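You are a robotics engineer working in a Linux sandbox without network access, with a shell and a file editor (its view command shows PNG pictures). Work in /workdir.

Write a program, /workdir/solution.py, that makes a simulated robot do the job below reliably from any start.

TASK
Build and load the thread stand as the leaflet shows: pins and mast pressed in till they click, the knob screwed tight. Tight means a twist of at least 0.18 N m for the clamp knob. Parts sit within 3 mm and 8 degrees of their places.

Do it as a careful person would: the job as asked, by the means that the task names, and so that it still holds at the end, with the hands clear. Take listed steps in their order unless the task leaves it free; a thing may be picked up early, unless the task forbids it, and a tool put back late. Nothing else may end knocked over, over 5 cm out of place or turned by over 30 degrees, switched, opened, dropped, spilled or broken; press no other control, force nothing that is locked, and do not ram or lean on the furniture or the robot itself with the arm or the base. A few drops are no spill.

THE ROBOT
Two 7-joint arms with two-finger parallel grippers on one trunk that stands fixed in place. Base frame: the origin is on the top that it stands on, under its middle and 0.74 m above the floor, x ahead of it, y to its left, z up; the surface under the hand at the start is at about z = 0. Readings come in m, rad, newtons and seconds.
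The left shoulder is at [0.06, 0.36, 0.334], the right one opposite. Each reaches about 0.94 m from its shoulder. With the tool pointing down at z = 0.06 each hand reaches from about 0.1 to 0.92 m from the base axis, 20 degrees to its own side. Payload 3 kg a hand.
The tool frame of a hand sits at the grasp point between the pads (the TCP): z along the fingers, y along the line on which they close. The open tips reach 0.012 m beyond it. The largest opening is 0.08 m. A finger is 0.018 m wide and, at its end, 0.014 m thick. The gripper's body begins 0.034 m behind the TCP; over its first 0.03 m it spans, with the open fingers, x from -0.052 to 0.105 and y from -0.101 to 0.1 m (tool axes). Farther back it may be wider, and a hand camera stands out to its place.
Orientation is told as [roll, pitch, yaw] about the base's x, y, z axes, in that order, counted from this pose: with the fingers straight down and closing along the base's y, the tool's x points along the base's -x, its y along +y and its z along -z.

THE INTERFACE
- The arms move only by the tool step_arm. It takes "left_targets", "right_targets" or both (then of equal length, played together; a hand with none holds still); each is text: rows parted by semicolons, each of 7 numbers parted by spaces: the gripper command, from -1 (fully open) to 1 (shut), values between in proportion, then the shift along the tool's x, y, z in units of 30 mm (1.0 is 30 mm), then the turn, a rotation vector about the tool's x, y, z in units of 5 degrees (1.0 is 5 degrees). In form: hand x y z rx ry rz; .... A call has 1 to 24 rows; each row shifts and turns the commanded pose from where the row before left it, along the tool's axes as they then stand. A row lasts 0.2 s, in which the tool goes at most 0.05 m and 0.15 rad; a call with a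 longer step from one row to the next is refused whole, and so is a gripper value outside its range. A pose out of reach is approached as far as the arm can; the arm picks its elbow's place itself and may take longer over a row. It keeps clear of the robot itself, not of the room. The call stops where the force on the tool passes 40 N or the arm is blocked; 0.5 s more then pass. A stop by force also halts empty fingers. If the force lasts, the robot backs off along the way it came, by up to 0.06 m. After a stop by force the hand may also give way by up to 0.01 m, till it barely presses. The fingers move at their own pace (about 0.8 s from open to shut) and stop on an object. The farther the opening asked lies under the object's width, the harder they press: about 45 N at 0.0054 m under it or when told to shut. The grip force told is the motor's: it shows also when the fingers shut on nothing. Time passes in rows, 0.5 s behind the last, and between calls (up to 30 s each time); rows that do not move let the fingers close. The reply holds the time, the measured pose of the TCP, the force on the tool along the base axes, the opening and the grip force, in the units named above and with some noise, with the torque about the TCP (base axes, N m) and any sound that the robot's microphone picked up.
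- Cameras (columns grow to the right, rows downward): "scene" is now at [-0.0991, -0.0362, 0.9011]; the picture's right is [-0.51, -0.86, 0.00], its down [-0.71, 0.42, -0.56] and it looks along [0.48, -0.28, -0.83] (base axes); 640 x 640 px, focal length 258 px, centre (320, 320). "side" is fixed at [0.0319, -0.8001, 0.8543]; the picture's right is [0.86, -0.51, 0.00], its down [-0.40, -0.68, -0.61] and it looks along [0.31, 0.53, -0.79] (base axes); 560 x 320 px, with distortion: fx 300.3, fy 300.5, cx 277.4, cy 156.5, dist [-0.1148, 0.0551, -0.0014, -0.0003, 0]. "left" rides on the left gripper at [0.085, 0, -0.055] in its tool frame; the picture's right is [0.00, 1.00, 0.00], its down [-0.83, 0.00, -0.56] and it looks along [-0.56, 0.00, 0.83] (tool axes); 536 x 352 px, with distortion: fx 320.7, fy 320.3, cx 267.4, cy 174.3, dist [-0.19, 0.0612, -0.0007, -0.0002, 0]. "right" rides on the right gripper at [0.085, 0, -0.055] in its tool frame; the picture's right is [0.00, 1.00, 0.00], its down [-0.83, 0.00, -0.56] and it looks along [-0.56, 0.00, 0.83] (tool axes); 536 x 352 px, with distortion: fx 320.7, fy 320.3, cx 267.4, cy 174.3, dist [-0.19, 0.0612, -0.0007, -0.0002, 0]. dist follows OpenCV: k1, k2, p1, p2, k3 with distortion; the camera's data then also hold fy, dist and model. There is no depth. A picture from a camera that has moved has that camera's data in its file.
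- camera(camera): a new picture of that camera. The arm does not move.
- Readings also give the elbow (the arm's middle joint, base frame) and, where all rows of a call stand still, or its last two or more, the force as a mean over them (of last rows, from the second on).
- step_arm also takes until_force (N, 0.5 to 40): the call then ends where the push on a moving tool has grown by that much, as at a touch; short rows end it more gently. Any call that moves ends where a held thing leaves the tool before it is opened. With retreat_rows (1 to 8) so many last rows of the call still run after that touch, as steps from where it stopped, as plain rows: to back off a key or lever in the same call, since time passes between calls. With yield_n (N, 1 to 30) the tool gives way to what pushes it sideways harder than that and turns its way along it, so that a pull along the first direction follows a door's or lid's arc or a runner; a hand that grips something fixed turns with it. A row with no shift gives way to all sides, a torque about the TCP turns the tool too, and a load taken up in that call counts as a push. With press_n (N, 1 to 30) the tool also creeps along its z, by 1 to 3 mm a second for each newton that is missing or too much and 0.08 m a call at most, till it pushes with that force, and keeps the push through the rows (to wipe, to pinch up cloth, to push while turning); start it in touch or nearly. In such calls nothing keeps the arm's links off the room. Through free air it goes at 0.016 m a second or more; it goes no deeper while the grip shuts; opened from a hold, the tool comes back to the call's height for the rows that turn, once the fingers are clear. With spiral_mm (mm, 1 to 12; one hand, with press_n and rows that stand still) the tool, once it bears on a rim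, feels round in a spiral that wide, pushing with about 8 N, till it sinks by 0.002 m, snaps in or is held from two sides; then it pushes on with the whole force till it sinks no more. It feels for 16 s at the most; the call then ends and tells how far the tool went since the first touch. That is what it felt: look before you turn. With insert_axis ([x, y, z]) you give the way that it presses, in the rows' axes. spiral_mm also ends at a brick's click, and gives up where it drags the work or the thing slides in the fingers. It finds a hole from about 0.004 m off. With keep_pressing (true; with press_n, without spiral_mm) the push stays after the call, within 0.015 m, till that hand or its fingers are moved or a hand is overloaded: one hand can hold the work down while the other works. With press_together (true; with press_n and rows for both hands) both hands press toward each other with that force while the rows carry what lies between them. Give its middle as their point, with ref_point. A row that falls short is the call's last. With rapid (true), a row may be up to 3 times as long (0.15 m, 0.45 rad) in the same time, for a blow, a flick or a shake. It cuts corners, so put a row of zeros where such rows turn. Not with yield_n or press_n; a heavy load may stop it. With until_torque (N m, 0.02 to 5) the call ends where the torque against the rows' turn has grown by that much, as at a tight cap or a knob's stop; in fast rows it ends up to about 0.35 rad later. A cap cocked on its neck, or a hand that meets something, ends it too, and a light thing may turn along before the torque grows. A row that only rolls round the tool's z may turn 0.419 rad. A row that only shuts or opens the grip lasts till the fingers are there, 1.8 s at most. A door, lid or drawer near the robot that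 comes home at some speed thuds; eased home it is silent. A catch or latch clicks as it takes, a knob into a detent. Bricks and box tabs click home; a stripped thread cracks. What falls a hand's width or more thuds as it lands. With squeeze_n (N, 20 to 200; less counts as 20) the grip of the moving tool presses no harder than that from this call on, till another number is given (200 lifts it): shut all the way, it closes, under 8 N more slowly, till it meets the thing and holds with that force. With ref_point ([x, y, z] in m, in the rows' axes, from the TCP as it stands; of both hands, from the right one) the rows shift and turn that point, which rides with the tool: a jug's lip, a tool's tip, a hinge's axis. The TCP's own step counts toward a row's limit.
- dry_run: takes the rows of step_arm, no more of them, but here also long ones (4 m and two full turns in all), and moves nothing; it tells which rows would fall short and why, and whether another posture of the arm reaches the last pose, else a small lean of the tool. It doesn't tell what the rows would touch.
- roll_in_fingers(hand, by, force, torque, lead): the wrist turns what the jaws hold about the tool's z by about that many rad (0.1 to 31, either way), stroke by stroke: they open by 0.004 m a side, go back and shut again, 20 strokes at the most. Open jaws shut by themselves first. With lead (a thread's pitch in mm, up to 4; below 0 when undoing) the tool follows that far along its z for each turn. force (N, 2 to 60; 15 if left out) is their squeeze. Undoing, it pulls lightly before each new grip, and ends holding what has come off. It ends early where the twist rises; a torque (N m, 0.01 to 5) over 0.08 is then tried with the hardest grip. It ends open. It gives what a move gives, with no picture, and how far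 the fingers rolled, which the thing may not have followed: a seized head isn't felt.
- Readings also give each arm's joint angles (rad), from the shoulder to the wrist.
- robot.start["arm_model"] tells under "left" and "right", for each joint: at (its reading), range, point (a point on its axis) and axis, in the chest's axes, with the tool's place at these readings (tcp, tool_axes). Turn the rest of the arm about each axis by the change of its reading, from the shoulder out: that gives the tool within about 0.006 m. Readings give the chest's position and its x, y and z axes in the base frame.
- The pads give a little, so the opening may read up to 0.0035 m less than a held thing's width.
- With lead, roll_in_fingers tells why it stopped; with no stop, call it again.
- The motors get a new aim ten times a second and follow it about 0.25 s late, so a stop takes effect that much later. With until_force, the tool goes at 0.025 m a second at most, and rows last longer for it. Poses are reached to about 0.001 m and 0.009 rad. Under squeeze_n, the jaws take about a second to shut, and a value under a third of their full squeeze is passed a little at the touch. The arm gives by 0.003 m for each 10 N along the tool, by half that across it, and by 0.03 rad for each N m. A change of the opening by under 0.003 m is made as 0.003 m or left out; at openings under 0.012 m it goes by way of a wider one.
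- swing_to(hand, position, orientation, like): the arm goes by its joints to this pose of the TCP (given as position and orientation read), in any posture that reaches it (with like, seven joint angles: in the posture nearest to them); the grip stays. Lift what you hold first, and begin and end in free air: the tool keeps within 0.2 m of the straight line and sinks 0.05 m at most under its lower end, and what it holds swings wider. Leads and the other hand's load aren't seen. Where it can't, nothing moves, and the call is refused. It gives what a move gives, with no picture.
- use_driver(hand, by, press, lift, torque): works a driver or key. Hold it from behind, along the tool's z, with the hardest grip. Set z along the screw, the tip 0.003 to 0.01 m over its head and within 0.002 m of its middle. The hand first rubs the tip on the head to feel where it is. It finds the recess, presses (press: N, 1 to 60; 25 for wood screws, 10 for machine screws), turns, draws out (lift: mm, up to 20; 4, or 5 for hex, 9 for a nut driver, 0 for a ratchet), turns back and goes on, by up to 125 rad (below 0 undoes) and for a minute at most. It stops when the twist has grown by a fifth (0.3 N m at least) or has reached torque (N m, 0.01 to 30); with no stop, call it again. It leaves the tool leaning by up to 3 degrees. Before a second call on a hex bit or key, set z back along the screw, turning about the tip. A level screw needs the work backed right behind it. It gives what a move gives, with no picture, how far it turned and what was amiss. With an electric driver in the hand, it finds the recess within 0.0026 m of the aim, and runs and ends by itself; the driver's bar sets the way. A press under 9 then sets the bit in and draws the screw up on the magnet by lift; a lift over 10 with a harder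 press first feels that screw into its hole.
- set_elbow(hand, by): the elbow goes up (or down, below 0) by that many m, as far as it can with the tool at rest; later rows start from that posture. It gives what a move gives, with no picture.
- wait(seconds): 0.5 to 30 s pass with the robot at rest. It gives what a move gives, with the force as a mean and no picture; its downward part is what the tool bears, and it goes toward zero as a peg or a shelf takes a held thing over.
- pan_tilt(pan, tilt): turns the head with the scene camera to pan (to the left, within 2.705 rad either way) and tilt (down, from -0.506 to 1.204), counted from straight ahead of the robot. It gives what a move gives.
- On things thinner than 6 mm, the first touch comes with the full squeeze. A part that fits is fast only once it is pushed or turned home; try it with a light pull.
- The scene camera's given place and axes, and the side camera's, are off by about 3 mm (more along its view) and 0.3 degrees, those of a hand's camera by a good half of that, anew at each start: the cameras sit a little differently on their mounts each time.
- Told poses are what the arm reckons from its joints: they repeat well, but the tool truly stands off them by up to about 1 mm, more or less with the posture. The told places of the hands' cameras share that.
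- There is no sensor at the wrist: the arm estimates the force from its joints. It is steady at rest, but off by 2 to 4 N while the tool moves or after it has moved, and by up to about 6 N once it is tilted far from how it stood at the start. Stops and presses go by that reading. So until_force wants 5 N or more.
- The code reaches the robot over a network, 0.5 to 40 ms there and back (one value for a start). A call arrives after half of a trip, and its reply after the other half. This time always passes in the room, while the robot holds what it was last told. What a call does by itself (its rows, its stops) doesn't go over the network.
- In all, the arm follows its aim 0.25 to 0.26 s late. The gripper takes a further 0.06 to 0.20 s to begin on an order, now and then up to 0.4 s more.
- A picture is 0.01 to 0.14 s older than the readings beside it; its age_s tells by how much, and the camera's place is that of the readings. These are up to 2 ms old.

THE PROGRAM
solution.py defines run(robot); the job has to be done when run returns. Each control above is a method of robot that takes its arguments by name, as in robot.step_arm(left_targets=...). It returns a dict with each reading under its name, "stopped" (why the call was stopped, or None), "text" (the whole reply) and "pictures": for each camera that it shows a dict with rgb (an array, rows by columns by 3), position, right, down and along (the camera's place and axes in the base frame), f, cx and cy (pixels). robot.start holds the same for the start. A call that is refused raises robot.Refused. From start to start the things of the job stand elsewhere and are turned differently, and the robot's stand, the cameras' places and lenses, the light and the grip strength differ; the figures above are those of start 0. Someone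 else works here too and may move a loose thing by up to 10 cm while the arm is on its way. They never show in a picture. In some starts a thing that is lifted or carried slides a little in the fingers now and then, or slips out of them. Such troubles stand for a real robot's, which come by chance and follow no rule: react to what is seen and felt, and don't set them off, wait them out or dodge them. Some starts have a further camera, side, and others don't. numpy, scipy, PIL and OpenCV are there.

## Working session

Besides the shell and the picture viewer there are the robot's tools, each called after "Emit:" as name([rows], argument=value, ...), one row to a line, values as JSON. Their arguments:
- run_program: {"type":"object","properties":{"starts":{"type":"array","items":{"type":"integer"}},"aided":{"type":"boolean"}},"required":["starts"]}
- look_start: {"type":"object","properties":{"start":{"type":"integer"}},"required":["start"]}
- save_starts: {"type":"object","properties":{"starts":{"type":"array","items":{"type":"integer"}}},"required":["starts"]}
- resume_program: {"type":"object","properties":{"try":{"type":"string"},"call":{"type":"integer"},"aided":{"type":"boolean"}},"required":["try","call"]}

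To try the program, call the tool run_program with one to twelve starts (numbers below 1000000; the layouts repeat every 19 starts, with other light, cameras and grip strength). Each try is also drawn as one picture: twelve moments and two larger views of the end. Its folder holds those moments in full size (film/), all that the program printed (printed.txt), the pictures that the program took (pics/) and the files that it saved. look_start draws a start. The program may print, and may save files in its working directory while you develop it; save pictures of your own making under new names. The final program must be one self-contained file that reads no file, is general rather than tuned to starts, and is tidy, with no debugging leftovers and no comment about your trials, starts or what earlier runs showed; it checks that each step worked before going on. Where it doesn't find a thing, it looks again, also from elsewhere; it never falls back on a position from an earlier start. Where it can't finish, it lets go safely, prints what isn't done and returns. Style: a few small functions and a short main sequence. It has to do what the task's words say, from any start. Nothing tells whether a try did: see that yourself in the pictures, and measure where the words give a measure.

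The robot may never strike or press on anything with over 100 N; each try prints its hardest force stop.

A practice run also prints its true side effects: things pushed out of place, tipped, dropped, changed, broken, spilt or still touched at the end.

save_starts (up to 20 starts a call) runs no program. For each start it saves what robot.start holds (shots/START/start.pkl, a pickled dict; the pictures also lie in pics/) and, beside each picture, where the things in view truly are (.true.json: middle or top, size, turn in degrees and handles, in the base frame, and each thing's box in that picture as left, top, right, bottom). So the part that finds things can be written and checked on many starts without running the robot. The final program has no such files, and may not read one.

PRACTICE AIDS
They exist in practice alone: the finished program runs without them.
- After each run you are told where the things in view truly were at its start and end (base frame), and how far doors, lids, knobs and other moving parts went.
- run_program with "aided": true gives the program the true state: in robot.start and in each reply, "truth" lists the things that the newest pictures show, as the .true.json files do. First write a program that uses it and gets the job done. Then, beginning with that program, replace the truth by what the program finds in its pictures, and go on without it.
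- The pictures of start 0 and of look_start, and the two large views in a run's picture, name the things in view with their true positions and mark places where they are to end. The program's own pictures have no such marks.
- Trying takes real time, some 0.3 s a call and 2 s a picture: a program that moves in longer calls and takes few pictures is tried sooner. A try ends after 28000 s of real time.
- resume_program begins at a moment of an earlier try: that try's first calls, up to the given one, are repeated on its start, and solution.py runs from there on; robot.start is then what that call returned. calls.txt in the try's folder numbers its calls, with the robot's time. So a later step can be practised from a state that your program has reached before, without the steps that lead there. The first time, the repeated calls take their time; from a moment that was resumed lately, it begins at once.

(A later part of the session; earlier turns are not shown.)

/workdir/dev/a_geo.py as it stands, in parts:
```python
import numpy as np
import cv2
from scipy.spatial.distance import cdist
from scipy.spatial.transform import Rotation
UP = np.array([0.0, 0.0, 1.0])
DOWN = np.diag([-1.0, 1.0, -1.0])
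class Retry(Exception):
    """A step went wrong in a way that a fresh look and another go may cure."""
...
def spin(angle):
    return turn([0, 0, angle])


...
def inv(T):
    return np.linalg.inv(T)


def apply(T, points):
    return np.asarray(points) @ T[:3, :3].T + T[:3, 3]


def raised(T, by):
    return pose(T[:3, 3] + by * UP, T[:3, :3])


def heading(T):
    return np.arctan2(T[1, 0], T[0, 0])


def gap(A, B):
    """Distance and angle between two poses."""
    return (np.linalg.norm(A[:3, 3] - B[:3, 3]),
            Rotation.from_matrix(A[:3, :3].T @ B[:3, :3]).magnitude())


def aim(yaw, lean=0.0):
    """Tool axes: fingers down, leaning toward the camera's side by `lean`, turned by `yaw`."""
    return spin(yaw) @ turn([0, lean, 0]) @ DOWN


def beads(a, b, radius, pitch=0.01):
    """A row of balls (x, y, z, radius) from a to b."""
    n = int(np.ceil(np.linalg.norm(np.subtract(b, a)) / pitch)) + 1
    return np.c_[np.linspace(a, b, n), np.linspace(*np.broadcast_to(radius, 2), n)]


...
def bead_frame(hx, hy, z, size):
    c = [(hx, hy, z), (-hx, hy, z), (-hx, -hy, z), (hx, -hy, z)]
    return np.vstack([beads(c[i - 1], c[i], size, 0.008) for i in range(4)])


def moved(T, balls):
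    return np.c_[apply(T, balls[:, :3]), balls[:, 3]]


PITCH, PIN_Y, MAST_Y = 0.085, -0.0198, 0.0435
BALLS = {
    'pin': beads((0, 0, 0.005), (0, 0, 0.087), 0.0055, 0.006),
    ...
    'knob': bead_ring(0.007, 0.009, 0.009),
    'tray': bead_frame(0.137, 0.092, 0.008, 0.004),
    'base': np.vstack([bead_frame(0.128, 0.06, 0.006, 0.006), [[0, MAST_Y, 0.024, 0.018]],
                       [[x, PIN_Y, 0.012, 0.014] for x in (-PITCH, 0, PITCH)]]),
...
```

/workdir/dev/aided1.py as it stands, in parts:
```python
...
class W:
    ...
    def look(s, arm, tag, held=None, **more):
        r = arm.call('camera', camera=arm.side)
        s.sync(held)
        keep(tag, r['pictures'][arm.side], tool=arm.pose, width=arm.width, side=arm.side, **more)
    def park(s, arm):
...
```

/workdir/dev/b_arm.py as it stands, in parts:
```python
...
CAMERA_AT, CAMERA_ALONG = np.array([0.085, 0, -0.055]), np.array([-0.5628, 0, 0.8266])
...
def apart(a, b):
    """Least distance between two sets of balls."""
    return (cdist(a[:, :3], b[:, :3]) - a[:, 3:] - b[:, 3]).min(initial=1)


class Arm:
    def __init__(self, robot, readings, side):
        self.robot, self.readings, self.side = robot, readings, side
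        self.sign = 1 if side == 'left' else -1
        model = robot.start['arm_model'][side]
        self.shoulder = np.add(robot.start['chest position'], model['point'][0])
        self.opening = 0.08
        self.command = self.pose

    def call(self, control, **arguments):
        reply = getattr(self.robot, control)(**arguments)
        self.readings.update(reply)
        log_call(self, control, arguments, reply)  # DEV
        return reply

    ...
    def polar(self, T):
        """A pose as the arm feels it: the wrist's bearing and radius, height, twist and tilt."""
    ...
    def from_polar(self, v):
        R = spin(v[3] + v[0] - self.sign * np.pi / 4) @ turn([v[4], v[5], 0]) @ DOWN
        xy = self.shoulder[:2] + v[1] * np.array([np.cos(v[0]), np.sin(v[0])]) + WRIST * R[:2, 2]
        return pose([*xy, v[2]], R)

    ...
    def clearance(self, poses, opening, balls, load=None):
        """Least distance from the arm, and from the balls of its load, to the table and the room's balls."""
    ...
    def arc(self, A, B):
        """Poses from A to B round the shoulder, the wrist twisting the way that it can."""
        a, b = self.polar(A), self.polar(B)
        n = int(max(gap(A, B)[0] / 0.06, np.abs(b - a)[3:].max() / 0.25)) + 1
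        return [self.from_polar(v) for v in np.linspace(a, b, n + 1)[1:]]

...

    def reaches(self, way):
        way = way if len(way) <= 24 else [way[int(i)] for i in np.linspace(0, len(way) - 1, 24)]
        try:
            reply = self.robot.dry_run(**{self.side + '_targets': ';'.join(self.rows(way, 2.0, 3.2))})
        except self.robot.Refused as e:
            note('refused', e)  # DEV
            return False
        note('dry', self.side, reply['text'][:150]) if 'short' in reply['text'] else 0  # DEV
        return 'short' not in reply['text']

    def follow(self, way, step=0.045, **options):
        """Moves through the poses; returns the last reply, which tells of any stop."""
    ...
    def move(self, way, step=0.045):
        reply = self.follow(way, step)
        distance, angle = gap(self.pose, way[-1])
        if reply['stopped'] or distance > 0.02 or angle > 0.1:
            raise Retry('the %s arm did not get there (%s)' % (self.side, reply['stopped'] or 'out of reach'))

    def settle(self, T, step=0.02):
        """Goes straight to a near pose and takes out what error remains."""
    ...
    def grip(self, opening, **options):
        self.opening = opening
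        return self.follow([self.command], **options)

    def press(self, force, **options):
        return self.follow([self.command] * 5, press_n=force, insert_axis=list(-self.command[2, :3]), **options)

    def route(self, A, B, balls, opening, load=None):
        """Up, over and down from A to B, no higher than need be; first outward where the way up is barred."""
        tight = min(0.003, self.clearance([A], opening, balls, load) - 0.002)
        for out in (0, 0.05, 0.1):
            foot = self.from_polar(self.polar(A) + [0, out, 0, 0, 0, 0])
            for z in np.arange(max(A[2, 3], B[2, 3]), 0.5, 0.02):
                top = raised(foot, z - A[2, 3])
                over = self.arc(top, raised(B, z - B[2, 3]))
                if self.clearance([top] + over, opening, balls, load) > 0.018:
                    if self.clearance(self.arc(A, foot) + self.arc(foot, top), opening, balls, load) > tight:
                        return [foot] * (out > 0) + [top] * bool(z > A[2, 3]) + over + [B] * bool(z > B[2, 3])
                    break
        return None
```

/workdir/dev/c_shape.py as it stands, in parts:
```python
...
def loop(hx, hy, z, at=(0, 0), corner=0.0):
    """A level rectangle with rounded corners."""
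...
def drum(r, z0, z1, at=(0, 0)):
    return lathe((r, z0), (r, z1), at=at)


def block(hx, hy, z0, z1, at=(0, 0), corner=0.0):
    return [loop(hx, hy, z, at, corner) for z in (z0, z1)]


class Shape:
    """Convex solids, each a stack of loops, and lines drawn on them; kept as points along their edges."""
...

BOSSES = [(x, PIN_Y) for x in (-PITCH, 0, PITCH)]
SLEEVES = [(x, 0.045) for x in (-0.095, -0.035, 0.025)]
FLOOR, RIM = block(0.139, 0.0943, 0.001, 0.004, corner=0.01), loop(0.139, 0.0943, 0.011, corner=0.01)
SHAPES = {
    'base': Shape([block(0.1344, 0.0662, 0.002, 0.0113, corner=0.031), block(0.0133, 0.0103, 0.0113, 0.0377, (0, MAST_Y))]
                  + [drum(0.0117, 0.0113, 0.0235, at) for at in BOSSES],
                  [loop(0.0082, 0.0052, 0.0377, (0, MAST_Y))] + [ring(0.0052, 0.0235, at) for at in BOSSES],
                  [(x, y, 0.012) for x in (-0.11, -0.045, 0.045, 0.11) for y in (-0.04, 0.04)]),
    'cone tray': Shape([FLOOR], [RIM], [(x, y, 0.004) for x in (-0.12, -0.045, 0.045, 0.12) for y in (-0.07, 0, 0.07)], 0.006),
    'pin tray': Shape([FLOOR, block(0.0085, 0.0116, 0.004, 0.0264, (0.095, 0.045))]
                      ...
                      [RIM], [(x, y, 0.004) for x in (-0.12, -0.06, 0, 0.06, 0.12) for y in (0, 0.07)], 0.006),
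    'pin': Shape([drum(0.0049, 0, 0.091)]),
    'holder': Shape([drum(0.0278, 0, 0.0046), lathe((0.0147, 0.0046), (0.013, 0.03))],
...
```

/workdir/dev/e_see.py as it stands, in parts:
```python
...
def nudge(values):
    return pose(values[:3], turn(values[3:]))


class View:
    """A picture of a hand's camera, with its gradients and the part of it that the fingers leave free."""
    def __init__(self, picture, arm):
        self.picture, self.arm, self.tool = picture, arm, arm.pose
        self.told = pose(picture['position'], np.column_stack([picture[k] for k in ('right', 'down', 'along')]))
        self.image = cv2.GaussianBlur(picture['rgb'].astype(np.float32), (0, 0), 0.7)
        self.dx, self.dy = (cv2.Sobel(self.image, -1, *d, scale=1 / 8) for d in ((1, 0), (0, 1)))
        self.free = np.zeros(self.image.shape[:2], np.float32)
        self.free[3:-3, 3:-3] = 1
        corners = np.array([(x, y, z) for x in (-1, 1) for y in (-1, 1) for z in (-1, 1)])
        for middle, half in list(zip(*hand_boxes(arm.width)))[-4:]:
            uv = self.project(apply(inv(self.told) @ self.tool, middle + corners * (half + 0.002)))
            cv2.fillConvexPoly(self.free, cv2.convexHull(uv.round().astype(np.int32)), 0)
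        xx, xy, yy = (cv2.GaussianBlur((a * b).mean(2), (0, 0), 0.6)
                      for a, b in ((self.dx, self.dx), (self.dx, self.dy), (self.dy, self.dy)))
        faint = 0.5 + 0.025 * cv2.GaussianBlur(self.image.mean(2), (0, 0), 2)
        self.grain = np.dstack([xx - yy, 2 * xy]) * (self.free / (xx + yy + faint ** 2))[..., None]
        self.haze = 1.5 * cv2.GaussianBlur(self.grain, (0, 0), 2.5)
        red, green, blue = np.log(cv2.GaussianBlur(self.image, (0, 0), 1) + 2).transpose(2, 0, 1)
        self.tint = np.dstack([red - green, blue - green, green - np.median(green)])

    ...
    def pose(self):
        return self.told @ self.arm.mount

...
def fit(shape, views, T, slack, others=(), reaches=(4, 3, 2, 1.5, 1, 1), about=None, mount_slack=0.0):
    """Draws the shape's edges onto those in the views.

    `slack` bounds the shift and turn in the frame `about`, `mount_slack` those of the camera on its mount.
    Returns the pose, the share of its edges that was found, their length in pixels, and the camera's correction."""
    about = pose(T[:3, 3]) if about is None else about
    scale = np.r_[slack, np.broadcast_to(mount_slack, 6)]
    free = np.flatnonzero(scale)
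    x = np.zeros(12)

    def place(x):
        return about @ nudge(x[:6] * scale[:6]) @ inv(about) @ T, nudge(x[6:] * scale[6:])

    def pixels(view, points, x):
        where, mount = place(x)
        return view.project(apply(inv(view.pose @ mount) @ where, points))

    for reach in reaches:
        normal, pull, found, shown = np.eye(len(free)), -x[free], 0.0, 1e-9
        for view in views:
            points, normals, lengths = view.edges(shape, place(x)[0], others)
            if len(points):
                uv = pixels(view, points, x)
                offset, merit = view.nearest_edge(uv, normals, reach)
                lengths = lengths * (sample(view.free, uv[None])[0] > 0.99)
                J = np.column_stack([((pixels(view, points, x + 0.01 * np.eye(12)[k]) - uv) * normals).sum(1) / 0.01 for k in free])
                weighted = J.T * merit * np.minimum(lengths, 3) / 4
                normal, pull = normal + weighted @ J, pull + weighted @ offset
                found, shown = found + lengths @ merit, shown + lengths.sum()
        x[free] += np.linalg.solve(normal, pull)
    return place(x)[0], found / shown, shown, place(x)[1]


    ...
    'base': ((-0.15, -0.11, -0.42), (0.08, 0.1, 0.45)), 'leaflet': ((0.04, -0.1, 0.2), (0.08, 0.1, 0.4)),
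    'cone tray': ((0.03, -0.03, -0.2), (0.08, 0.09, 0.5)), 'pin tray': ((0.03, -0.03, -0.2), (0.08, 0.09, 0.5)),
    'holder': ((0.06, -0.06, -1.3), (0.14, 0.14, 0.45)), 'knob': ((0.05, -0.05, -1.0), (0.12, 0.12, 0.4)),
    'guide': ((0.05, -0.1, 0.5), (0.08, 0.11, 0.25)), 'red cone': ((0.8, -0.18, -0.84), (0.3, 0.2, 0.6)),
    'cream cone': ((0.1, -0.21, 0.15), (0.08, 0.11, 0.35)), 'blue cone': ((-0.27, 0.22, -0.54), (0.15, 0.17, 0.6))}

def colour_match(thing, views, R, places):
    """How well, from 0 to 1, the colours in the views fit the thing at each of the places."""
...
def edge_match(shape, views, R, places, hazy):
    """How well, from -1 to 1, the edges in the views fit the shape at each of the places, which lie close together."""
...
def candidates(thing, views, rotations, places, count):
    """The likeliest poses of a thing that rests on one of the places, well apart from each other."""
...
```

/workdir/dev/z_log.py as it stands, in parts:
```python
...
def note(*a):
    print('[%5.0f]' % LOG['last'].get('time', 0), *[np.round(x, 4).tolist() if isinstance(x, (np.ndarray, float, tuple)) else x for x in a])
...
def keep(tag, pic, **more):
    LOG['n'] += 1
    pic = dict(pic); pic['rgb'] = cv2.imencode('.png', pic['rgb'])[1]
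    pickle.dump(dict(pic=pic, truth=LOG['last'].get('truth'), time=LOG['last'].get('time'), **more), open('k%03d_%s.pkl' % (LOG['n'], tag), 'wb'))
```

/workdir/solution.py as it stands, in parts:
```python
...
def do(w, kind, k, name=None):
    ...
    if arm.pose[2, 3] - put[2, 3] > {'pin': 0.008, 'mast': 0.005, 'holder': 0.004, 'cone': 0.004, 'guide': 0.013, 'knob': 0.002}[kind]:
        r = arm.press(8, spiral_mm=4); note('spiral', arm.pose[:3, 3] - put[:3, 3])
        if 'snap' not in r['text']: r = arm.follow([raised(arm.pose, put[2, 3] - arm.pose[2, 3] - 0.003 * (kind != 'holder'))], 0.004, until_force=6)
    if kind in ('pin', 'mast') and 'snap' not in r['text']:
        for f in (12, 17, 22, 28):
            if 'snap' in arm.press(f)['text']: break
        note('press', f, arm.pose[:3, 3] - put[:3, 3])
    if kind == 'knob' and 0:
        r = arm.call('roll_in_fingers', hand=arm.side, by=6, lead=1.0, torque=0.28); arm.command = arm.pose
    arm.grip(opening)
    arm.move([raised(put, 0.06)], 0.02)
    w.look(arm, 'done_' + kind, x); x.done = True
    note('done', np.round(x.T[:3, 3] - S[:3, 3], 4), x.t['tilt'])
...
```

View /workdir/v/a.png

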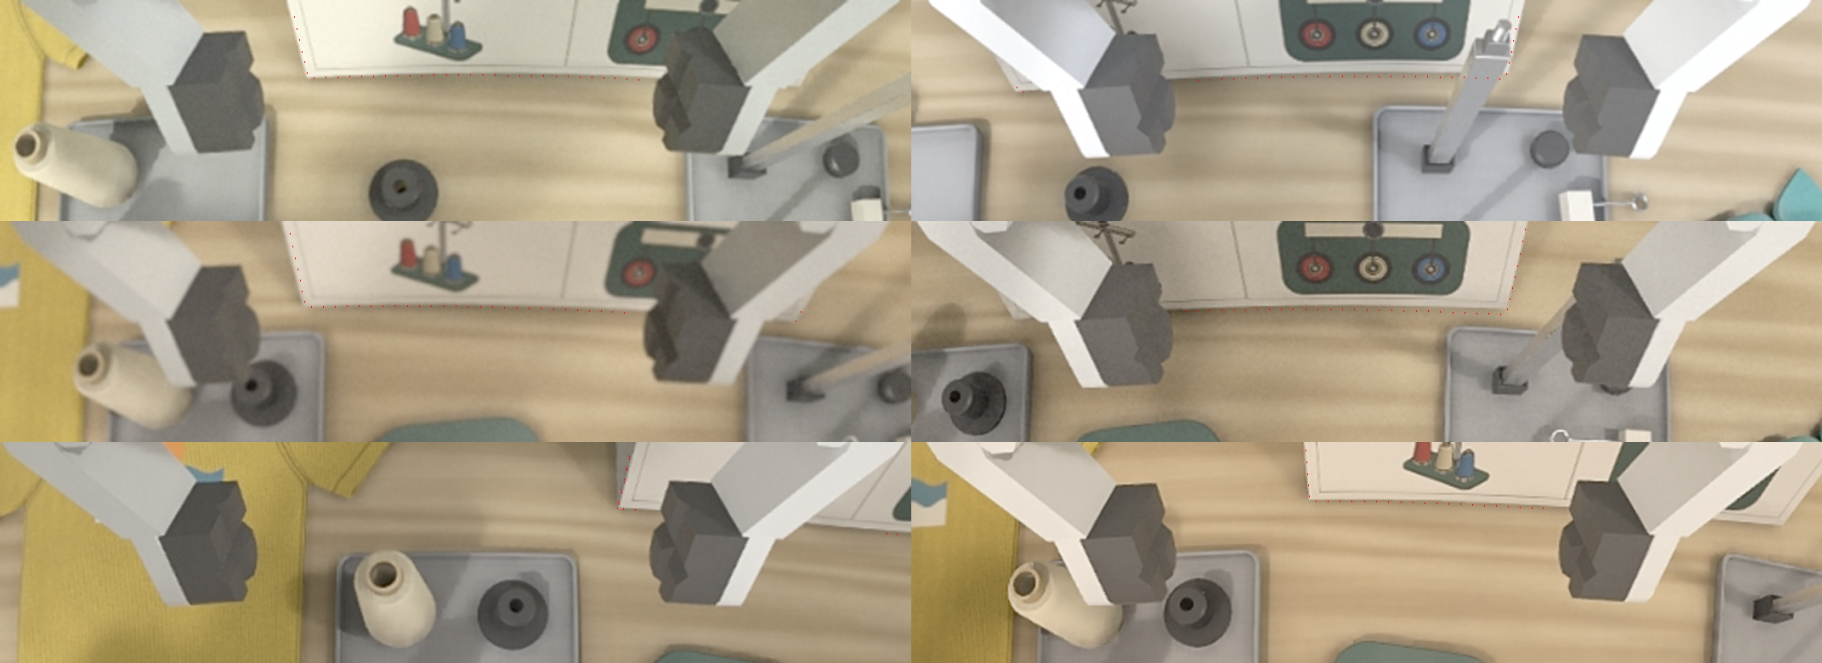

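```bash
cd /workdir && python3 - <<'EOF'
s=open('dev/c_shape.py').read()
s=s.replace("FLOOR, RIM = block(0.139, 0.0943, 0.001, 0.004, corner=0.01), loop(0.139, 0.0943, 0.011, corner=0.01)\n","")
i=s.index("    'cone tray'"); j=s.index("    'pin': Shape")
s=s[:i]+'''    'tray': Shape([block(0.139, 0.0943, 0.001, 0.004, corner=0.01)], [loop(0.139, 0.0943, 0.011, corner=0.01)],
                  [(x, y, 0.004) for x in (-0.12, -0.06, 0, 0.06, 0.12) for y in (-0.07, 0, 0.07)], 0.006),
    'rack': Shape([block(0.0085, 0.0116, 0.004, 0.0264, SOCKET)] + [drum(0.0105, 0.004, 0.0156, at) for at in SLEEVES]
                  + [block(0.003, 0.014, 0.004, 0.013, at) for at in RESTS]),
'''+s[j:]
s=s.replace("""BOSSES = [(x, PIN_Y) for x in (-PITCH, 0, PITCH)]
SLEEVES = [(x, 0.045) for x in (-0.095, -0.035, 0.025)]
""","")
open('dev/c_shape.py','w').write(s)

s=open('dev/a_geo.py').read()
s=s.replace("BALLS = {","""BOSSES = [(x, PIN_Y) for x in (-PITCH, 0, PITCH)]
SLEEVES, SOCKET = [(x, 0.045) for x in (-0.095, -0.035, 0.025)], (0.095, 0.045)
RESTS = [(x, -0.06) for x in (-0.095, 0.025)]
BALLS = {""")
s=s.replace("""    'tray': bead_frame(0.137, 0.092, 0.008, 0.004),
""","""    'tray': bead_frame(0.1375, 0.0928, 0.009, 0.003),
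    'rack': np.vstack([[[*SOCKET, 0.014, 0.015]], [[*at, 0.006, 0.012] for at in SLEEVES]]
                      + [beads((x, y - 0.012, 0.01), (x, y + 0.012, 0.01), 0.003, 0.005) for x, y in RESTS]),
""").replace("beads(c[i - 1], c[i], size, 0.008)","beads(c[i - 1], c[i], size, 2 * size)")
open('dev/a_geo.py','w').write(s)

s=open('dev/e_see.py').read()
s=s.replace("""    'cone tray': ((0.03, -0.03, -0.2), (0.08, 0.09, 0.5)), 'pin tray': ((0.03, -0.03, -0.2), (0.08, 0.09, 0.5)),
""","""    'tray': ((0.03, -0.03, -0.2), (0.08, 0.09, 0.5)),
""")
s=s.replace("""    Returns the pose, the share of its edges that was found, their length in pixels, and the camera's correction.""","""    Returns the pose, the share of its edges that was found, and the camera's correction.""")
s=s.replace("-x[free], 0.0, 1e-9","-x[free], 0.0, 60.0").replace("found / shown, shown, place(x)[1]","found / shown, place(x)[1]")
s=s.replace("        self.picture, self.arm, self.tool = picture, arm, arm.pose\n","        self.picture, self.arm = picture, arm\n").replace("inv(self.told) @ self.tool","inv(self.told) @ arm.pose")
open('dev/e_see.py','w').write(s)

s=open('dev/b_arm.py').read()
s=s.replace("""        self.opening = 0.08
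        self.command = self.pose
""","""        self.opening, self.command, self.mount, self.heard = 0.08, self.pose, np.eye(4), ''
""")
s=s.replace("""        self.readings.update(reply)
""","""        self.readings.update(reply)
        self.heard += reply['text']
""")
i=s.index("    def route(")
s=s[:i]+'''    def route(self, A, B, balls, opening, load=None):
        """Up, over and down from A to B, no higher than need be; first outward where the way up is barred."""
        def room(*corners):
            return self.clearance([T for a, b in zip(corners, corners[1:]) for T in self.arc(a, b)], opening, balls, load)

        start, end = (min(0.003, self.clearance([T], opening, balls, load) - 0.002) for T in (A, B))
        level = max(A[2, 3], B[2, 3])
        for out in (0, 0.05, 0.1):
            foot = self.from_polar(self.polar(A) + [0, out, 0, 0, 0, 0])
            for z in np.r_[level:0.5:0.02, level - 0.03:0.14:-0.03]:
                top, brink = raised(foot, z - A[2, 3]), raised(B, z - B[2, 3])
                if room(top, top, brink) > 0.018 and room(A, foot, top) > start and room(brink, B) > end:
                    return [foot] * (out > 0) + [top] * bool(z != A[2, 3]) + self.arc(top, brink) + [B] * bool(z != B[2, 3])
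        return None
'''
open('dev/b_arm.py','w').write(s)
EOF
cat > dev/f_world.py <<'EOF'


# ---------------------------------------------------------------- keeping track of the things

NAMES = ['base', 'tray', 'tray', 'leaflet', 'rack', 'red cone', 'blue cone', 'cream cone'] + ['holder'] * 3 + \
        ['guide', 'mast', 'knob'] + ['pin'] * 3
FINDING = {  # least share of edges that counts as seen; pitch and yaws of the search; slack in height and in tilt
    'base': (0.40, 0.006, range(0, 360, 4), 0, 0), 'tray': (0.35, 0.006, range(0, 180, 4), 0, 0),
    'leaflet': (0.25, 0.006, range(-45, 46, 3), 0, 0), 'rack': (0.30, 0, (), 0, 0),
    'cone': (0.30, 0.003, (0,), 0.001, 0.005), 'holder': (0.40, 0.003, (0,), 0.001, 0.005),
    'guide': (0.45, 0.005, range(0, 360, 4), 0.01, 0.15), 'mast': (0.28, 0.003, (0, 45, 90, 135), 0, 0.03),
    'knob': (0.40, 0.003, (0,), 0.001, 0), 'pin': (0.27, 0.002, (0,), 0.0005, 0.02)}
MOUNT_SLACK = np.repeat([0.002, 0.003], 3)


def grid(x0, x1, y0, y1, pitch):
    xy = np.mgrid[x0:x1 + 1e-6:pitch, y0:y1 + 1e-6:pitch].reshape(2, -1).T
    return np.c_[xy, np.zeros(len(xy))]


class Thing:
    def __init__(self, name):
        self.name, self.kind = name, name.split()[-1]
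        self.shape = SHAPES[self.kind]
        self.T, self.fitted, self.fast, self.not_at = None, False, False, []

    @property
    def balls(self):
        return moved(self.T, BALLS[self.kind])


class World:
    def __init__(self, robot):
        readings = dict(robot.start)
        self.arms = [Arm(robot, readings, side) for side in ('left', 'right')]
        self.things = [Thing(name) for name in NAMES]
        self.base = self.things[0]

    def known(self, but=None, kind=None):
        return [t for t in self.things if t is not but and t.T is not None and kind in (None, t.kind)]

    def balls(self, arm, but=None):
        """All that the arm has to keep clear of: the things, both arms' columns and the head's pole."""
        robot = [beads([*a.shoulder[:2], 0.05], a.shoulder + 0.03 * UP, 0.075, 0.03) for a in self.arms]
        robot += [[[*a.shoulder, 0.125]] for a in self.arms if a is not arm] + [beads((-0.02, 0, 0), (-0.02, 0, 0.8), 0.05, 0.04)]
        return np.vstack([t.balls for t in self.known(but)] + robot)

    def ground(self, places):
        """The places, each brought to the height of the tray, the base or the table under it."""
        z = np.zeros(len(places))
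        for kind, half, top in (('tray', (0.137, 0.092), 0.004), ('base', (0.134, 0.066), 0.012)):
            for thing in self.known(kind=kind):
                z[(np.abs(apply(inv(thing.T), places)[:, :2]) < half).all(1)] = top
        return np.c_[places[:, :2], z]

    def go(self, arm, T, held=None, load=None):
        for other in self.arms:
            if other is not arm:
                self.park(other)
        self.travel(arm, T, held, load)

    def travel(self, arm, T, held=None, load=None):
        way = arm.route(arm.command, T, self.balls(arm, held), max(arm.opening, arm.width), load)
        if way is None:
            raise Retry('the %s arm finds no free way' % arm.side)
        arm.move(way)

    def park(self, arm):
        rest = arm.from_polar([arm.sign * 1.3, 0.48, 0.36, arm.sign * np.pi / 4, 0, 0])
        if gap(arm.pose, rest)[0] > 0.03:
            self.travel(arm, rest)

    def look(self, arm):
        view = View(arm.call('camera', camera=arm.side)['pictures'][arm.side], arm)
        keep(self, view)  # DEV
        return view

    def look_down(self, points, height):
        """Pictures from straight above the points, each by the arm that gets there most easily."""
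        views = []
        for point in points:
            poses = [(arm, pose(np.r_[point[:2], height] - aim(yaw, 0.6) @ CAMERA_AT, aim(yaw, 0.6)), abs(yaw) / 3)
                     for arm in self.arms for yaw in (0, -0.8, 0.8)]
            arm, T, _ = min(poses, key=lambda p: p[0].strain(p[1]) + p[2] + 0.5 * (p[0].sign * (point[1] + 0.1) < 0))
            arm.opening = 0.08
            self.go(arm, T)
            views.append(self.look(arm))
        return views

    def match(self, thing, views, T, rise=0.0, reach=0.012):
        """The pose near T that fits the views best, and how sure it is. `rise` is added slack in height."""
        _, _, yaws, z_slack, tilt = FINDING[thing.kind]
        others, big = [(t.shape, t.T) for t in self.known(thing)], thing.shape.radius > 0.08
        places = T[:3, 3] + grid(-reach, reach, -reach, reach, 0.001)
        starts = [pose(places[edge_match(thing.shape, views, T[:3, :3], places, big).argmax()], T[:3, :3])]
        if thing.kind == 'mast':
            starts += [T @ nudge([0, 0, 0, x, y, 0]) for x in (-0.025, 0, 0.025) for y in (-0.025, 0, 0.025)]
        slack = [0.005, 0.005, z_slack + rise, tilt, tilt, 0.1 * (len(yaws) != 1)]
        reaches = (5, 4, 3, 2, 1.5, 1, 1) if big else (2, 1.5, 1.5, 1, 1)
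        T, share, _ = max((fit(thing.shape, views, T, slack, others, reaches) for T in starts), key=lambda f: f[1])
        return T, share * min(1, 2 * colour_match(thing, views, T[:3, :3], T[None, :3, 3])[0])

    def accept(self, thing, matches):
        """Takes the surest of the matches as the thing's pose, if it is sure enough."""
        T, sureness = max(matches, key=lambda m: m[1], default=(None, 0))
        report(self, thing, T, sureness, matches)  # DEV
        if sureness < FINDING[thing.kind][0]:
            return False
        if thing is self.base:
            for part in self.things:
                part.T = T @ inv(thing.T) @ part.T if part.fitted else part.T
        thing.T = T
        return True

    def refit(self, thing, views, **options):
        return self.accept(thing, [self.match(thing, views, thing.T, **options)])

    def usual_places(self, thing):
        """Where the thing was seen last, and the holders that are made for it."""
        places = [] if thing.T is None else [thing.T]
        if thing.kind == 'rack':
            places = [tray.T @ pose(R=spin(yaw)) for tray in self.known(kind='tray') for yaw in (0, np.pi)]
        for rack in self.known(kind='rack'):
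            places += {'pin': [rack.T @ pose([*at, 0.004]) for at in SLEEVES],
                       'mast': [rack.T @ pose([*SOCKET, 0.004], spin(np.pi / 2))]}.get(thing.kind, [])
        return places

    def locate(self, thing, views, area, hints=()):
        """Finds the thing at one of its usual or hinted places, else anywhere in the area."""
        def taken(T):
            spots = [t.T for t in self.known(thing, thing.kind)] + thing.not_at
            return any(gap(T, spot)[0] < (0.1 if thing.kind == 'tray' else 0.012) for spot in spots)

        def crowded(T):
            loose = [t.balls for t in self.known(thing) if t.kind in PARTS]
            return any(apart(moved(T, BALLS[thing.kind]), balls) < -0.005 for balls in loose)

        matches = [self.match(thing, views, T, reach=0.005) for T in self.usual_places(thing) + list(hints)]
        if self.accept(thing, [m for m in matches if not taken(m[0])]):
            return True
        _, pitch, yaws, _, _ = FINDING[thing.kind]
        if not pitch:
            return False
        places = grid(*area, pitch)
        places = self.ground(places) + 0.004 * UP * (thing.kind == 'guide') if thing.kind in PARTS else places
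        found = candidates(thing, views, [spin(np.radians(yaw)) for yaw in yaws], places, 8)
        matches = [self.match(thing, views, T, reach=0.003) for T in found if not taken(T)]
        return self.accept(thing, [m for m in matches if not taken(m[0]) and not crowded(m[0])])

    def calibrate(self, views):
        """Learns how each camera sits on its hand by looking at the base from four sides."""
        for arm in self.arms[::-1]:
            above = arm.polar(pose(self.base.T[:3, 3] + 0.28 * UP, DOWN))
            own = [view for view in views if view.arm is arm]
            for twist in np.array([-2.1, -0.7, 0.7, 2.1]) * arm.sign:
                self.go(arm, arm.from_polar([above[0], np.clip(above[1], 0.36, 0.62), above[2], twist, 0, 0]))
                own.append(self.look(arm))
            _, share, mount = fit(self.base.shape, own, self.base.T, [0.01, 0.01, 0, 0, 0, 0.1],
                                  reaches=(6, 6, 4, 3, 2, 1.5, 1, 1), mount_slack=MOUNT_SLACK)
            note('mount', arm.side, share, mount[:3, 3])  # DEV
            if share < FINDING['base'][0]:
                raise Retry('the %s camera could not be calibrated on the base' % arm.side)
            arm.mount = arm.mount @ mount

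    def survey(self, shift=0.0, calibrate=False):
        """Looks over the whole work area and finds all things that are not yet fitted to the stand."""
        views = self.look_down([(0.32 + shift, y + shift) for y in (0.33, 0.16, -0.01, -0.17, -0.34, -0.51)], 0.43)
        area = (0.1, 0.7, -0.8, 0.55)
        if calibrate and self.locate(self.base, views, area):
            self.calibrate(views)
        for thing in self.things:
            if not thing.fitted and not self.locate(thing, views, area):
                if thing is self.base:
                    raise Retry('the base is not in sight')
                thing.T = None
EOF
cat > dev/d_plan.py <<'EOF'


# ---------------------------------------------------------------- choosing grasps

Part = namedtuple('Part', 'grasp width opening squeeze entry release seat')
PARTS = {  # heights: of the grasp on the part; of its foot where it meets the stand, is let go, and ends
    'pin': Part(0.076, 0.010, 0.032, 200, 0.024, 0.012, 0.012),
    'holder': Part(0.022, 0.029, 0.046, 200, 0.104, 0.052, 0.024),
    'cone': Part(0.074, 0.044, 0.072, 20, 0.104, 0.029, 0.029),
    'mast': Part(0.192, 0.013, 0.040, 200, 0.038, 0.012, 0.012),
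    'guide': Part(0.0, 0.022, 0.040, 200, 0.234, 0.212, 0.212),
    'knob': Part(0.016, 0.029, 0.050, 200, 0.234, 0.230, 0.224)}
ROUND = np.arange(24) * np.pi / 12
Grasp = namedtuple('Grasp', 'cost arm thing pick put')


def grasp_families(kind):
    """(cost, fit for the stand, tool poses in the part's frame); the poses of one family hold the part alike."""
    at = PARTS[kind].grasp * UP
    if kind == 'guide':
        return [(abs(lean - 0.4) + 15 * abs(x - 0.022) + 150 * high, abs(x) < 0.045,
                 [pose([x * np.cos(yaw), 0, high + 0.012 * np.cos(lean) + 0.009 * abs(np.sin(lean))], aim(yaw, lean))])
                for yaw in (0, np.pi) for lean in (-0.4, 0, 0.3, 0.55, 0.8) for x in (-0.06, -0.022, 0.022, 0.04, 0.06)
                for high in (0.0015, 0.005)]
    if kind == 'mast':
        return [(abs(lean) + side / 3, True, [pose(at, aim(side + yaw, lean)) for yaw in (0, np.pi)])
                for side in (np.pi / 2, 0) for lean in (0, 0.3, -0.3, 0.6)]
    return [(abs(lean) + 0.3 * (lean < 0), kind != 'knob' or lean == 0,
             [pose(at + 0.003 * UP * (kind == 'knob' and lean != 0), aim(yaw, lean)) for yaw in ROUND])
            for lean in (0, 0.2, 0.4, 0.6, 0.75, -0.2, -0.4, -0.6)]


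def stance_cost(arm, T, rise, opening, balls):
    """The cost of coming straight down to T from `rise` above; infinite if the arm can't or would touch something."""
    strain = max(arm.strain(T), arm.strain(raised(T, rise)))
    room = arm.clearance([raised(T, z) for z in (0, 0.02, 0.045, rise)], opening, balls) if strain < 1 else 0
    return strain ** 2 + max(0, 0.016 - room) * 120 + 0.03 * abs(arm.polar(T)[3]) if room > 0.001 else np.inf


def stances(world, thing, T, on_stand=False):
    """For each arm and family of grasps, the costs of its poses when the thing is at T."""
    part, costs = PARTS[thing.kind], {}
    rise = 0.07 + on_stand * max(0, part.entry - part.release - 0.03)
    for arm in world.arms:
        balls = world.balls(arm, thing)
        balls = balls[(np.linalg.norm(balls[:, :2] - T[:2, 3], axis=1) > 0.008) | (balls[:, 2] < 0.02)]
        if on_stand and thing.kind == 'knob':
            balls = balls[np.abs(balls[:, 2] - T[2, 3]) > 0.03]
        for i, (_, fits, family) in enumerate(grasp_families(thing.kind)):
            if fits or not on_stand:
                costs[arm, i] = np.array([stance_cost(arm, T @ G, rise, part.opening, balls) for G in family])
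    return costs


def grasps(thing, picks, puts):
    """The grasps that serve at both ends of a move, the easiest first."""
    families, options = grasp_families(thing.kind), []
    for (arm, i), costs in puts.items():
        cost, _, family = families[i]
        options += [Grasp(cost + picks[arm, i][a] + costs[b], arm, thing, family[a], family[b])
                    for a in np.argsort(picks[arm, i])[:3] for b in np.argsort(costs)[:2]]
    return sorted((g for g in options if np.isfinite(g.cost)), key=lambda g: g.cost)


def free_spots(world, thing):
    """A few level places between the trays' outer edges where the thing can be set down, the roomiest first."""
    ys = [tray.T[1, 3] for tray in world.known(kind='tray')] + [world.base.T[1, 3]]
    balls, spots = world.balls(None, thing), []
    for place in world.ground(grid(0.24, 0.4, min(ys) - 0.06, max(ys) + 0.06, 0.02)):
        for yaw in np.arange(8) * np.pi / 4 if thing.kind in ('guide', 'mast') else (0,):
            T = pose(place, spin(yaw))
            room = apart(moved(T, BALLS[thing.kind]), balls)
            if room > 0.012 and place[2] < 0.01:
                spots.append((min(room, 0.06) - 0.1 * abs(place[1]), T))
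    best = []
    for _, T in sorted(spots, key=lambda s: -s[0]):
        if len(best) < 8 and all(gap(T, other)[0] > 0.07 or gap(T, other)[1] > 0.5 for other in best):
            best.append(T)
    return best


def choose(world, things, target):
    """The next move, as (grasp, where to, whether that is the target): directly, or by way of a free spot."""
    puts = stances(world, things[0], target, True)
    picks = [stances(world, thing, thing.T) for thing in things]
    direct = [(g.cost, g, target) for thing, at in zip(things, picks) for g in grasps(thing, at, puts)]
    moves = sorted(direct, key=lambda m: m[0])[:20]
    for detour in (False, True):
        for spot in free_spots(world, things[0]) if detour else ():
            there = stances(world, things[0], spot)
            onward = min((g.cost for g in grasps(things[0], there, puts)), default=np.inf)
            moves += [(1.5 + g.cost + onward, g, spot) for g in grasps(things[0], picks[0], there)[:4] if np.isfinite(onward)]
        moves.sort(key=lambda m: m[0])
        while moves and (detour or moves[0][0] < 3):
            cost, grasp, where = moves.pop(0)
            if feasible(world, grasp, where, where is target):
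                note('==', grasp.thing.name, grasp.arm.side, 'cost', cost, 'direct' if where is target else 'VIA %s' % where[:3, 3], grasp.arm.polar(grasp.thing.T @ grasp.pick).round(2), grasp.arm.polar(where @ grasp.put).round(2))  # DEV
                return grasp, where, where is target
    raise Retry('no way to carry the %s' % things[0].name)


def hover(kind, on_stand):
    """How far above the place of release the part is carried to."""
    return 0.022 + (PARTS[kind].entry - PARTS[kind].release if on_stand else 0.02)


def feasible(world, grasp, where, on_stand):
    """Whether there are free ways to the thing and on with it, and the arm's dry run finds them in reach."""
    _, arm, thing, G, H = grasp
    part, pick, put = PARTS[thing.kind], thing.T @ G, where @ H
    there = arm.route(arm.command, raised(pick, 0.06), world.balls(arm), part.opening)
    onward = there and arm.route(raised(pick, 0.04), raised(put, hover(thing.kind, on_stand)),
                                 world.balls(arm, thing), part.width, moved(inv(G), BALLS[thing.kind]))
    if not onward:
        return False
    for other in world.arms:
        if other is not arm:
            world.park(other)
    return arm.reaches(there + [pick]) and arm.reaches([there[len(there) // 2], pick] + onward + [put, raised(put, 0.06)])
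EOF
```

```text
(no output)
```

```bash
cd /workdir && python3 - <<'EOF'
s=open('dev/d_plan.py').read()
s=s.replace("    return arm.reaches(there + [pick]) and arm.reaches([there[len(there) // 2], pick] + onward + [put, raised(put, 0.06)])","    return arm.reaches(there, [pick], onward, [put, raised(put, 0.06)])")
open('dev/d_plan.py','w').write(s)
s=open('dev/b_arm.py').read()
s=s.replace("""    def reaches(self, way):
        way = way if len(way) <= 24 else [way[int(i)] for i in np.linspace(0, len(way) - 1, 24)]
""","""    def reaches(self, *legs):
        way = [T for leg in legs for T in leg[::-(len(leg) // 10 + 1)][::-1]]
""")
open('dev/b_arm.py','w').write(s)
s=open('dev/a_geo.py').read()
s=s.replace("import numpy as np\nimport cv2\n","from collections import namedtuple\n\nimport cv2\nimport numpy as np\n")
open('dev/a_geo.py','w').write(s)
EOF
cat > dev/g_task.py <<'EOF'


# ---------------------------------------------------------------- the job

STEPS = ([('pin', at) for at in BOSSES] + [('holder', at) for at in BOSSES]
         + list(zip(('red cone', 'cream cone', 'blue cone'), BOSSES))
         + [(name, (0, MAST_Y)) for name in ('mast', 'guide', 'knob')])
CARRIERS = {'holder': ('pin', 0.092), 'cone': ('pin', 0.092), 'guide': ('mast', 0.211), 'knob': ('guide', 0.012)}
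TIGHT = 0.3


def seat_of(world, kind, at):
    """Where a part belongs: at its place on the base, in line with the top of the part that takes it."""
    T = world.base.T @ pose([*at, PARTS[kind].seat])
    if kind in CARRIERS:
        name, top = CARRIERS[kind]
        T[:2, 3] = apply(min(world.known(kind=name), key=lambda t: gap(t.T, T)[0]).T, top * UP)[:2]
    return T


def is_seated(thing, seat):
    offset = thing.T[:3, 3] - seat[:3, 3]
    return np.hypot(*offset[:2]) < 0.004 and abs(offset[2]) < 0.003 and (thing.fast or thing.kind in ('holder', 'cone', 'guide'))


def pick_up(world, grasp):
    """Takes a closer look at the thing, grips and lifts it. Returns how it lies in the hand, None if it has been moved."""
    _, arm, thing, G, _ = grasp
    part, expected = PARTS[thing.kind], thing.T
    arm.opening = part.opening
    world.go(arm, raised(thing.T @ G, 0.06))
    if not world.refit(thing, [world.look(arm)]):
        raise Retry('the %s is no longer where it was' % thing.name)
    if gap(thing.T, expected)[0] > 0.006 or gap(thing.T, expected)[1] > 0.15:
        return None
    at = thing.T @ G
    arm.settle(raised(at, 0.03))
    arm.follow([at], 0.005, until_force=10)
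    if arm.pose[2, 3] > at[2, 3] + 0.003:
        raise Retry('the fingers met something on their way to the %s' % thing.name)
    arm.grip(0, squeeze_n=part.squeeze)
    if abs(arm.width - part.width) > 0.005:
        thing.not_at += [thing.T] * (arm.width < 0.002)
        arm.grip(part.opening)
        raise Retry('the fingers missed the %s' % thing.name)
    error = pose((inv(arm.pose) @ at)[:3, 3] * [1, 0, 1])
    thing.fast = False
    arm.move([raised(at, 0.04)], 0.012)
    return error @ inv(G)


def lower(arm, put, kind):
    """Lowers the held part until it bears, feeling for the opening if it is stopped at the rim."""
    depth = PARTS[kind].entry - PARTS[kind].release
    goal, rim = raised(put, -0.004 * (kind != 'holder')), put[2, 3] + min(0.6 * depth, 0.015)
    arm.heard = ''
    reply = arm.follow([goal], 0.005, until_force=6)
    note('down', arm.pose[:3, 3] - put[:3, 3])  # DEV
    for spiral in (3, 6):
        if arm.pose[2, 3] < rim or 'snap' in arm.heard or arm.width < PARTS[kind].width - 0.005:
            break
        arm.press(8, spiral_mm=spiral)
        arm.follow([raised(arm.command, min(0, goal[2, 3] - arm.command[2, 3]))], 0.005, until_force=6)
        note('spiral', arm.pose[:3, 3] - put[:3, 3])  # DEV
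    for force in (13, 18, 24, 30) if kind in ('pin', 'mast') else ():
        if 'snap' not in arm.heard and arm.width > 0.003:
            arm.press(force)
    return 'snap' in arm.heard if kind in ('pin', 'mast') else arm.pose[2, 3] < rim


def screw_tight(arm):
    start = arm.pose[2, 3]
    for _ in range(7):
        reply = arm.call('roll_in_fingers', hand=arm.side, by=12, lead=1.0, torque=TIGHT)
        arm.command = arm.pose
        note('roll', arm.pose[2, 3] - start, reply['stopped'])  # DEV
        if 'torque asked' in reply['text']:
            return True
    return False


def put_down(world, grasp, held, where, seat=None):
    """Carries the thing to a free spot, or fits it to the stand if `seat` is given, which tells where that is by now."""
    _, arm, thing, G, H = grasp
    part, in_hand = PARTS[thing.kind], H @ inv(G)
    height = hover(thing.kind, seat is not None)
    world.go(arm, raised(where @ H, height), thing, moved(held, BALLS[thing.kind]))
    if seat is None:
        arm.follow([raised(where @ in_hand @ inv(held), -0.003)], 0.005, until_force=6)
    else:
        held = sight(world, grasp, held)
        put = raised(seat(), part.release - part.seat) @ in_hand @ inv(held)
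        arm.settle(raised(put, height - 0.008))
        if not lower(arm, put, thing.kind) and abs(arm.width - part.width) < 0.005:
            raise Retry('the %s does not go in' % thing.name)
        thing.fast = screw_tight(arm) if thing.kind == 'knob' else 'snap' in arm.heard
        where = seat()
    thing.T = where @ in_hand
    arm.grip(part.opening)
    arm.move([raised(arm.pose, 0.06)], 0.02)
    if not world.refit(thing, [world.look(arm)], rise=0.003, reach=0.002):
        raise Retry('the %s is not where it was put' % thing.name)


def sight(world, grasp, held):
    """With the part over its place, measures what is to take it. Returns how the part lies in the hand."""
    _, arm, thing, _, _ = grasp
    if thing.kind == 'guide':
        thing.T = arm.pose @ held
        held = inv(arm.pose) @ fit(thing.shape, [world.look(arm)], thing.T, [0.003, 0.0005, 0.003, 0.01, 0.08, 0.01],
                                   reaches=(12, 8, 5, 3, 2, 1.5, 1, 1), about=arm.pose)[0]
        arm.move([pose(arm.command[:3, 3] - 0.03 * thing.T[:3, 1], arm.command[:3, :3])])
    thing.T = arm.pose @ held
    mate = world.known(kind=CARRIERS[thing.kind][0])[0] if thing.kind in ('guide', 'knob') else world.base
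    if not world.refit(mate, [world.look(arm)], reach=0.006):
        raise Retry('the %s is no longer where it was' % mate.name)
    return held


def let_go(world, arm, home):
    """Puts back what the hand still holds, and lifts the hand clear."""
    arm.command = arm.pose
    if arm.opening == 0 and arm.width > 0.004:
        grasp, T = home
        try:
            arm.move([raised(arm.command, 0.03)], 0.012)
            world.go(arm, raised(T @ grasp.pick, 0.04), grasp.thing, moved(inv(grasp.pick), BALLS[grasp.thing.kind]))
            grasp.thing.T = T
        except Retry as trouble:
            print(trouble)
        arm.follow([raised(arm.command, -arm.command[2, 3])], 0.005, until_force=6)
    if arm.opening == 0:
        arm.grip(min(0.08, max(0.03, arm.width + 0.02)))
    arm.follow([raised(arm.command, np.clip(0.2 - arm.command[2, 3], 0.03, 0.12))], 0.02, until_force=15)


def fit_part(world, name, at):
    """One step of the leaflet, tried until the part is seen to sit in its place."""
    kind, trouble, home = name.split()[-1], None, None

    def seat():
        return seat_of(world, kind, at)

    for attempt in range(12):
        spare = [t for t in world.things if t.name == name and not t.fitted]
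        try:
            if trouble:
                recover(world, home, seat, attempt)
                trouble = home = None
            for thing in spare:
                if thing.T is not None and is_seated(thing, seat()):
                    thing.fitted = True
                    return True
            if all(t.T is None for t in spare):
                raise Retry('no %s is in sight' % name)
            target = raised(seat(), PARTS[kind].release - PARTS[kind].seat)
            grasp, where, direct = choose(world, [t for t in spare if t.T is not None], target)
            home = grasp, grasp.thing.T
            held = pick_up(world, grasp)
            if held is not None:
                home = grasp, grasp.thing.T
                put_down(world, grasp, held, where, seat if direct else None)
        except Retry as error:
            print('%s: %s' % (name, error))
            note('RETRY')  # DEV
            trouble = error
    return False


def recover(world, home, seat, attempt):
    """Frees the hands and looks again: near where the part was last in the hand, then everywhere."""
    if home:
        (_, arm, thing, _, _), origin = home
        last = arm.pose[:2, 3]
        let_go(world, arm, home)
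        views = world.look_down([last + 0.05 * spin(a + attempt)[:2, 0] for a in (0, 2.1, 4.2)], 0.38)
        area = (last[0] - 0.15, last[0] + 0.15, last[1] - 0.15, last[1] + 0.15)
        if world.refit(world.base, views) and world.locate(thing, views, area, [origin, seat()]) and attempt < 3:
            return
    world.survey(0.03 * (-1) ** attempt)


def run(robot):
    world = World(robot)
    start_log(world)  # DEV
    for arm in world.arms:
        arm.move([raised(arm.command, max(0, 0.36 - arm.command[2, 3]))])
    world.survey(calibrate=True)
    for done, (name, at) in enumerate(STEPS):
        if not fit_part(world, name, at):
            print('Not done: ' + ', '.join(step[0] for step in STEPS[done:]))
            break
    for arm in world.arms:
        world.park(arm)
    end_log(world)  # DEV
EOF
cat > dev/z_log.py <<'EOF'


import pickle, json, time as _time
LOG = {'n': 0, 'calls': open('calls_full.txt', 'w'), 'out': open('log.txt', 'w'), 't0': _time.time(), 'last': {}, 'truth': {}}
_print = print
def print(*a, **k):
    if 'file' in k: return _print(*a, **k)
    _print(*a); _print(*a, file=LOG['out'], flush=True)
def note(*a):
    _print('[%4.0f]' % LOG['last'].get('time', 0), *[np.round(x, 4).tolist() if isinstance(x, (np.ndarray, float, tuple)) else x for x in a], file=LOG['out'], flush=True)
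def log_call(arm, control, arguments, reply):
    LOG['last'].update(reply)
    s = arm.side
    extra = [l for l in reply['text'].split('\n') if not l.startswith(('left', 'right', 'chest', 'head', 'time', 'taken'))]
    opts = {k: v for k, v in arguments.items() if 'targets' not in k}
    _print(reply.get('time'), control, s, opts, reply.get(s + '_position'), reply.get(s + '_orientation'), reply.get(s + '_force'), reply.get(s + '_gripper_width'), reply.get(s + '_gripper_force'), reply.get(s + '_joint angles'), reply.get(s + '_elbow'), extra, file=LOG['calls'], flush=True)
    if any('heard' in l or 'held' in l or 'blocked' in l for l in extra): note(control, [l[:110] for l in extra])
    for name in {t['name'] for t in reply.get('truth') or []}:
        LOG['truth'][name] = [t for t in reply['truth'] if t['name'] == name] + LOG['truth'].get(name, [])[:3]
def keep(world, view):
    LOG['n'] += 1
    pic = dict(view.picture); pic['rgb'] = cv2.imencode('.png', pic['rgb'])[1]
    pickle.dump(dict(pic=pic, truth=LOG['last'].get('truth'), time=LOG['last'].get('time'), tool=view.arm.pose, width=view.arm.width, side=view.arm.side, mount=view.arm.mount,
                     things=[(t.name, t.T, t.fitted) for t in world.things]), open('k%03d.pkl' % LOG['n'], 'wb'))
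_KEY = {'base': 'base', 'tray': 'tray', 'rack': 'pin tray', 'leaflet': 'leaflet', 'holder': 'holder', 'guide': 'thread guide', 'mast': 'mast', 'knob': 'knob', 'pin': 'spool pin',
        'red cone': 'red', 'blue cone': 'blue', 'cream cone': 'cream'}
_MID = {'base': (0, 0, .019), 'tray': (0, 0, .006), 'rack': (0, 0, .013), 'leaflet': (.0965, 0, .133), 'holder': (0, 0, .015), 'guide': (0, -.03, .006), 'mast': (0, 0, .111), 'knob': (0, 0, .009), 'pin': (0, 0, .046), 'cone': (0, 0, .048)}
def report(world, thing, T, sure, matches):
    if T is None: return note('  see', thing.name, 'nothing') if matches else None
    c = apply(T, _MID[thing.kind]); tr = [np.array(t['centre']) for n, ts in LOG['truth'].items() if _KEY[thing.name] in n for t in ts]
    err = (1e3 * (c - min(tr, key=lambda p: np.linalg.norm(p - c)))).round(1).tolist() if tr else ''
    rest = sorted((m[1] for m in matches if gap(m[0], T)[0] > 0.01 or gap(m[0], T)[1] > 0.5), reverse=True)[:1]
    note('  see k%03d' % LOG['n'], thing.name, '%.2f' % sure + ('' if sure >= FINDING[thing.kind][0] else ' NO'), ['%.2f' % r for r in rest] or '', T[:3, 3], 'yaw %.1f tilt %.1f' % (np.degrees(heading(T)), np.degrees(np.arccos(min(1, T[2, 2])))), 'err', err)
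def start_log(world): LOG['last'].update(world.arms[0].readings)
def end_log(world): print('fitted %d real %.0f pics %d' % (sum(t.fitted for t in world.things), _time.time() - LOG['t0'], LOG['n']))
EOF
cat > dev/build.sh <<'EOF'
cd /workdir/dev && cat a_geo.py c_shape.py e_see.py b_arm.py f_world.py d_plan.py g_task.py z_log.py > ../solution.py && python3 -m py_compile ../solution.py && wc -l ../solution.py
EOF
sh dev/build.sh
```

```text
1070 ../solution.py
```

```bash
cd /workdir && python3 - <<'EOF'
s=open('dev/g_task.py').read()
s=s.replace("""            for thing in spare:
                if thing.T is not None and is_seated(thing, seat()):
                    thing.fitted = True
                    return True
            if all(t.T is None for t in spare):
                raise Retry('no %s is in sight' % name)
            target = raised(seat(), PARTS[kind].release - PARTS[kind].seat)
            grasp, where, direct = choose(world, [t for t in spare if t.T is not None], target)
            home = grasp, grasp.thing.T
            held = pick_up(world, grasp)
            if held is not None:
                home = grasp, grasp.thing.T
                put_down(world, grasp, held, where, seat if direct else None)
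""","""            spare = [t for t in spare if t.T is not None]
            if not spare:
                raise Retry('no %s is in sight' % name)
            spare = [t for t in spare if np.linalg.norm((t.T - seat())[:2, 3]) < 0.03][:1] or spare
            if not is_seated(spare[0], seat()):
                grasp, where, direct = choose(world, spare, raised(seat(), PARTS[kind].release - PARTS[kind].seat))
                spare, home = [grasp.thing], (grasp, grasp.thing.T)
                held = pick_up(world, grasp)
                if held is None:
                    continue
                put_down(world, grasp, held, where, seat if direct else None)
                if not direct:
                    continue
            if not is_seated(spare[0], seat()):
                raise Retry('it does not sit right')
            spare[0].fitted = True
            return True
""")
open('dev/g_task.py','w').write(s)
EOF
sh dev/build.sh
```

```text
1074 ../solution.py
```

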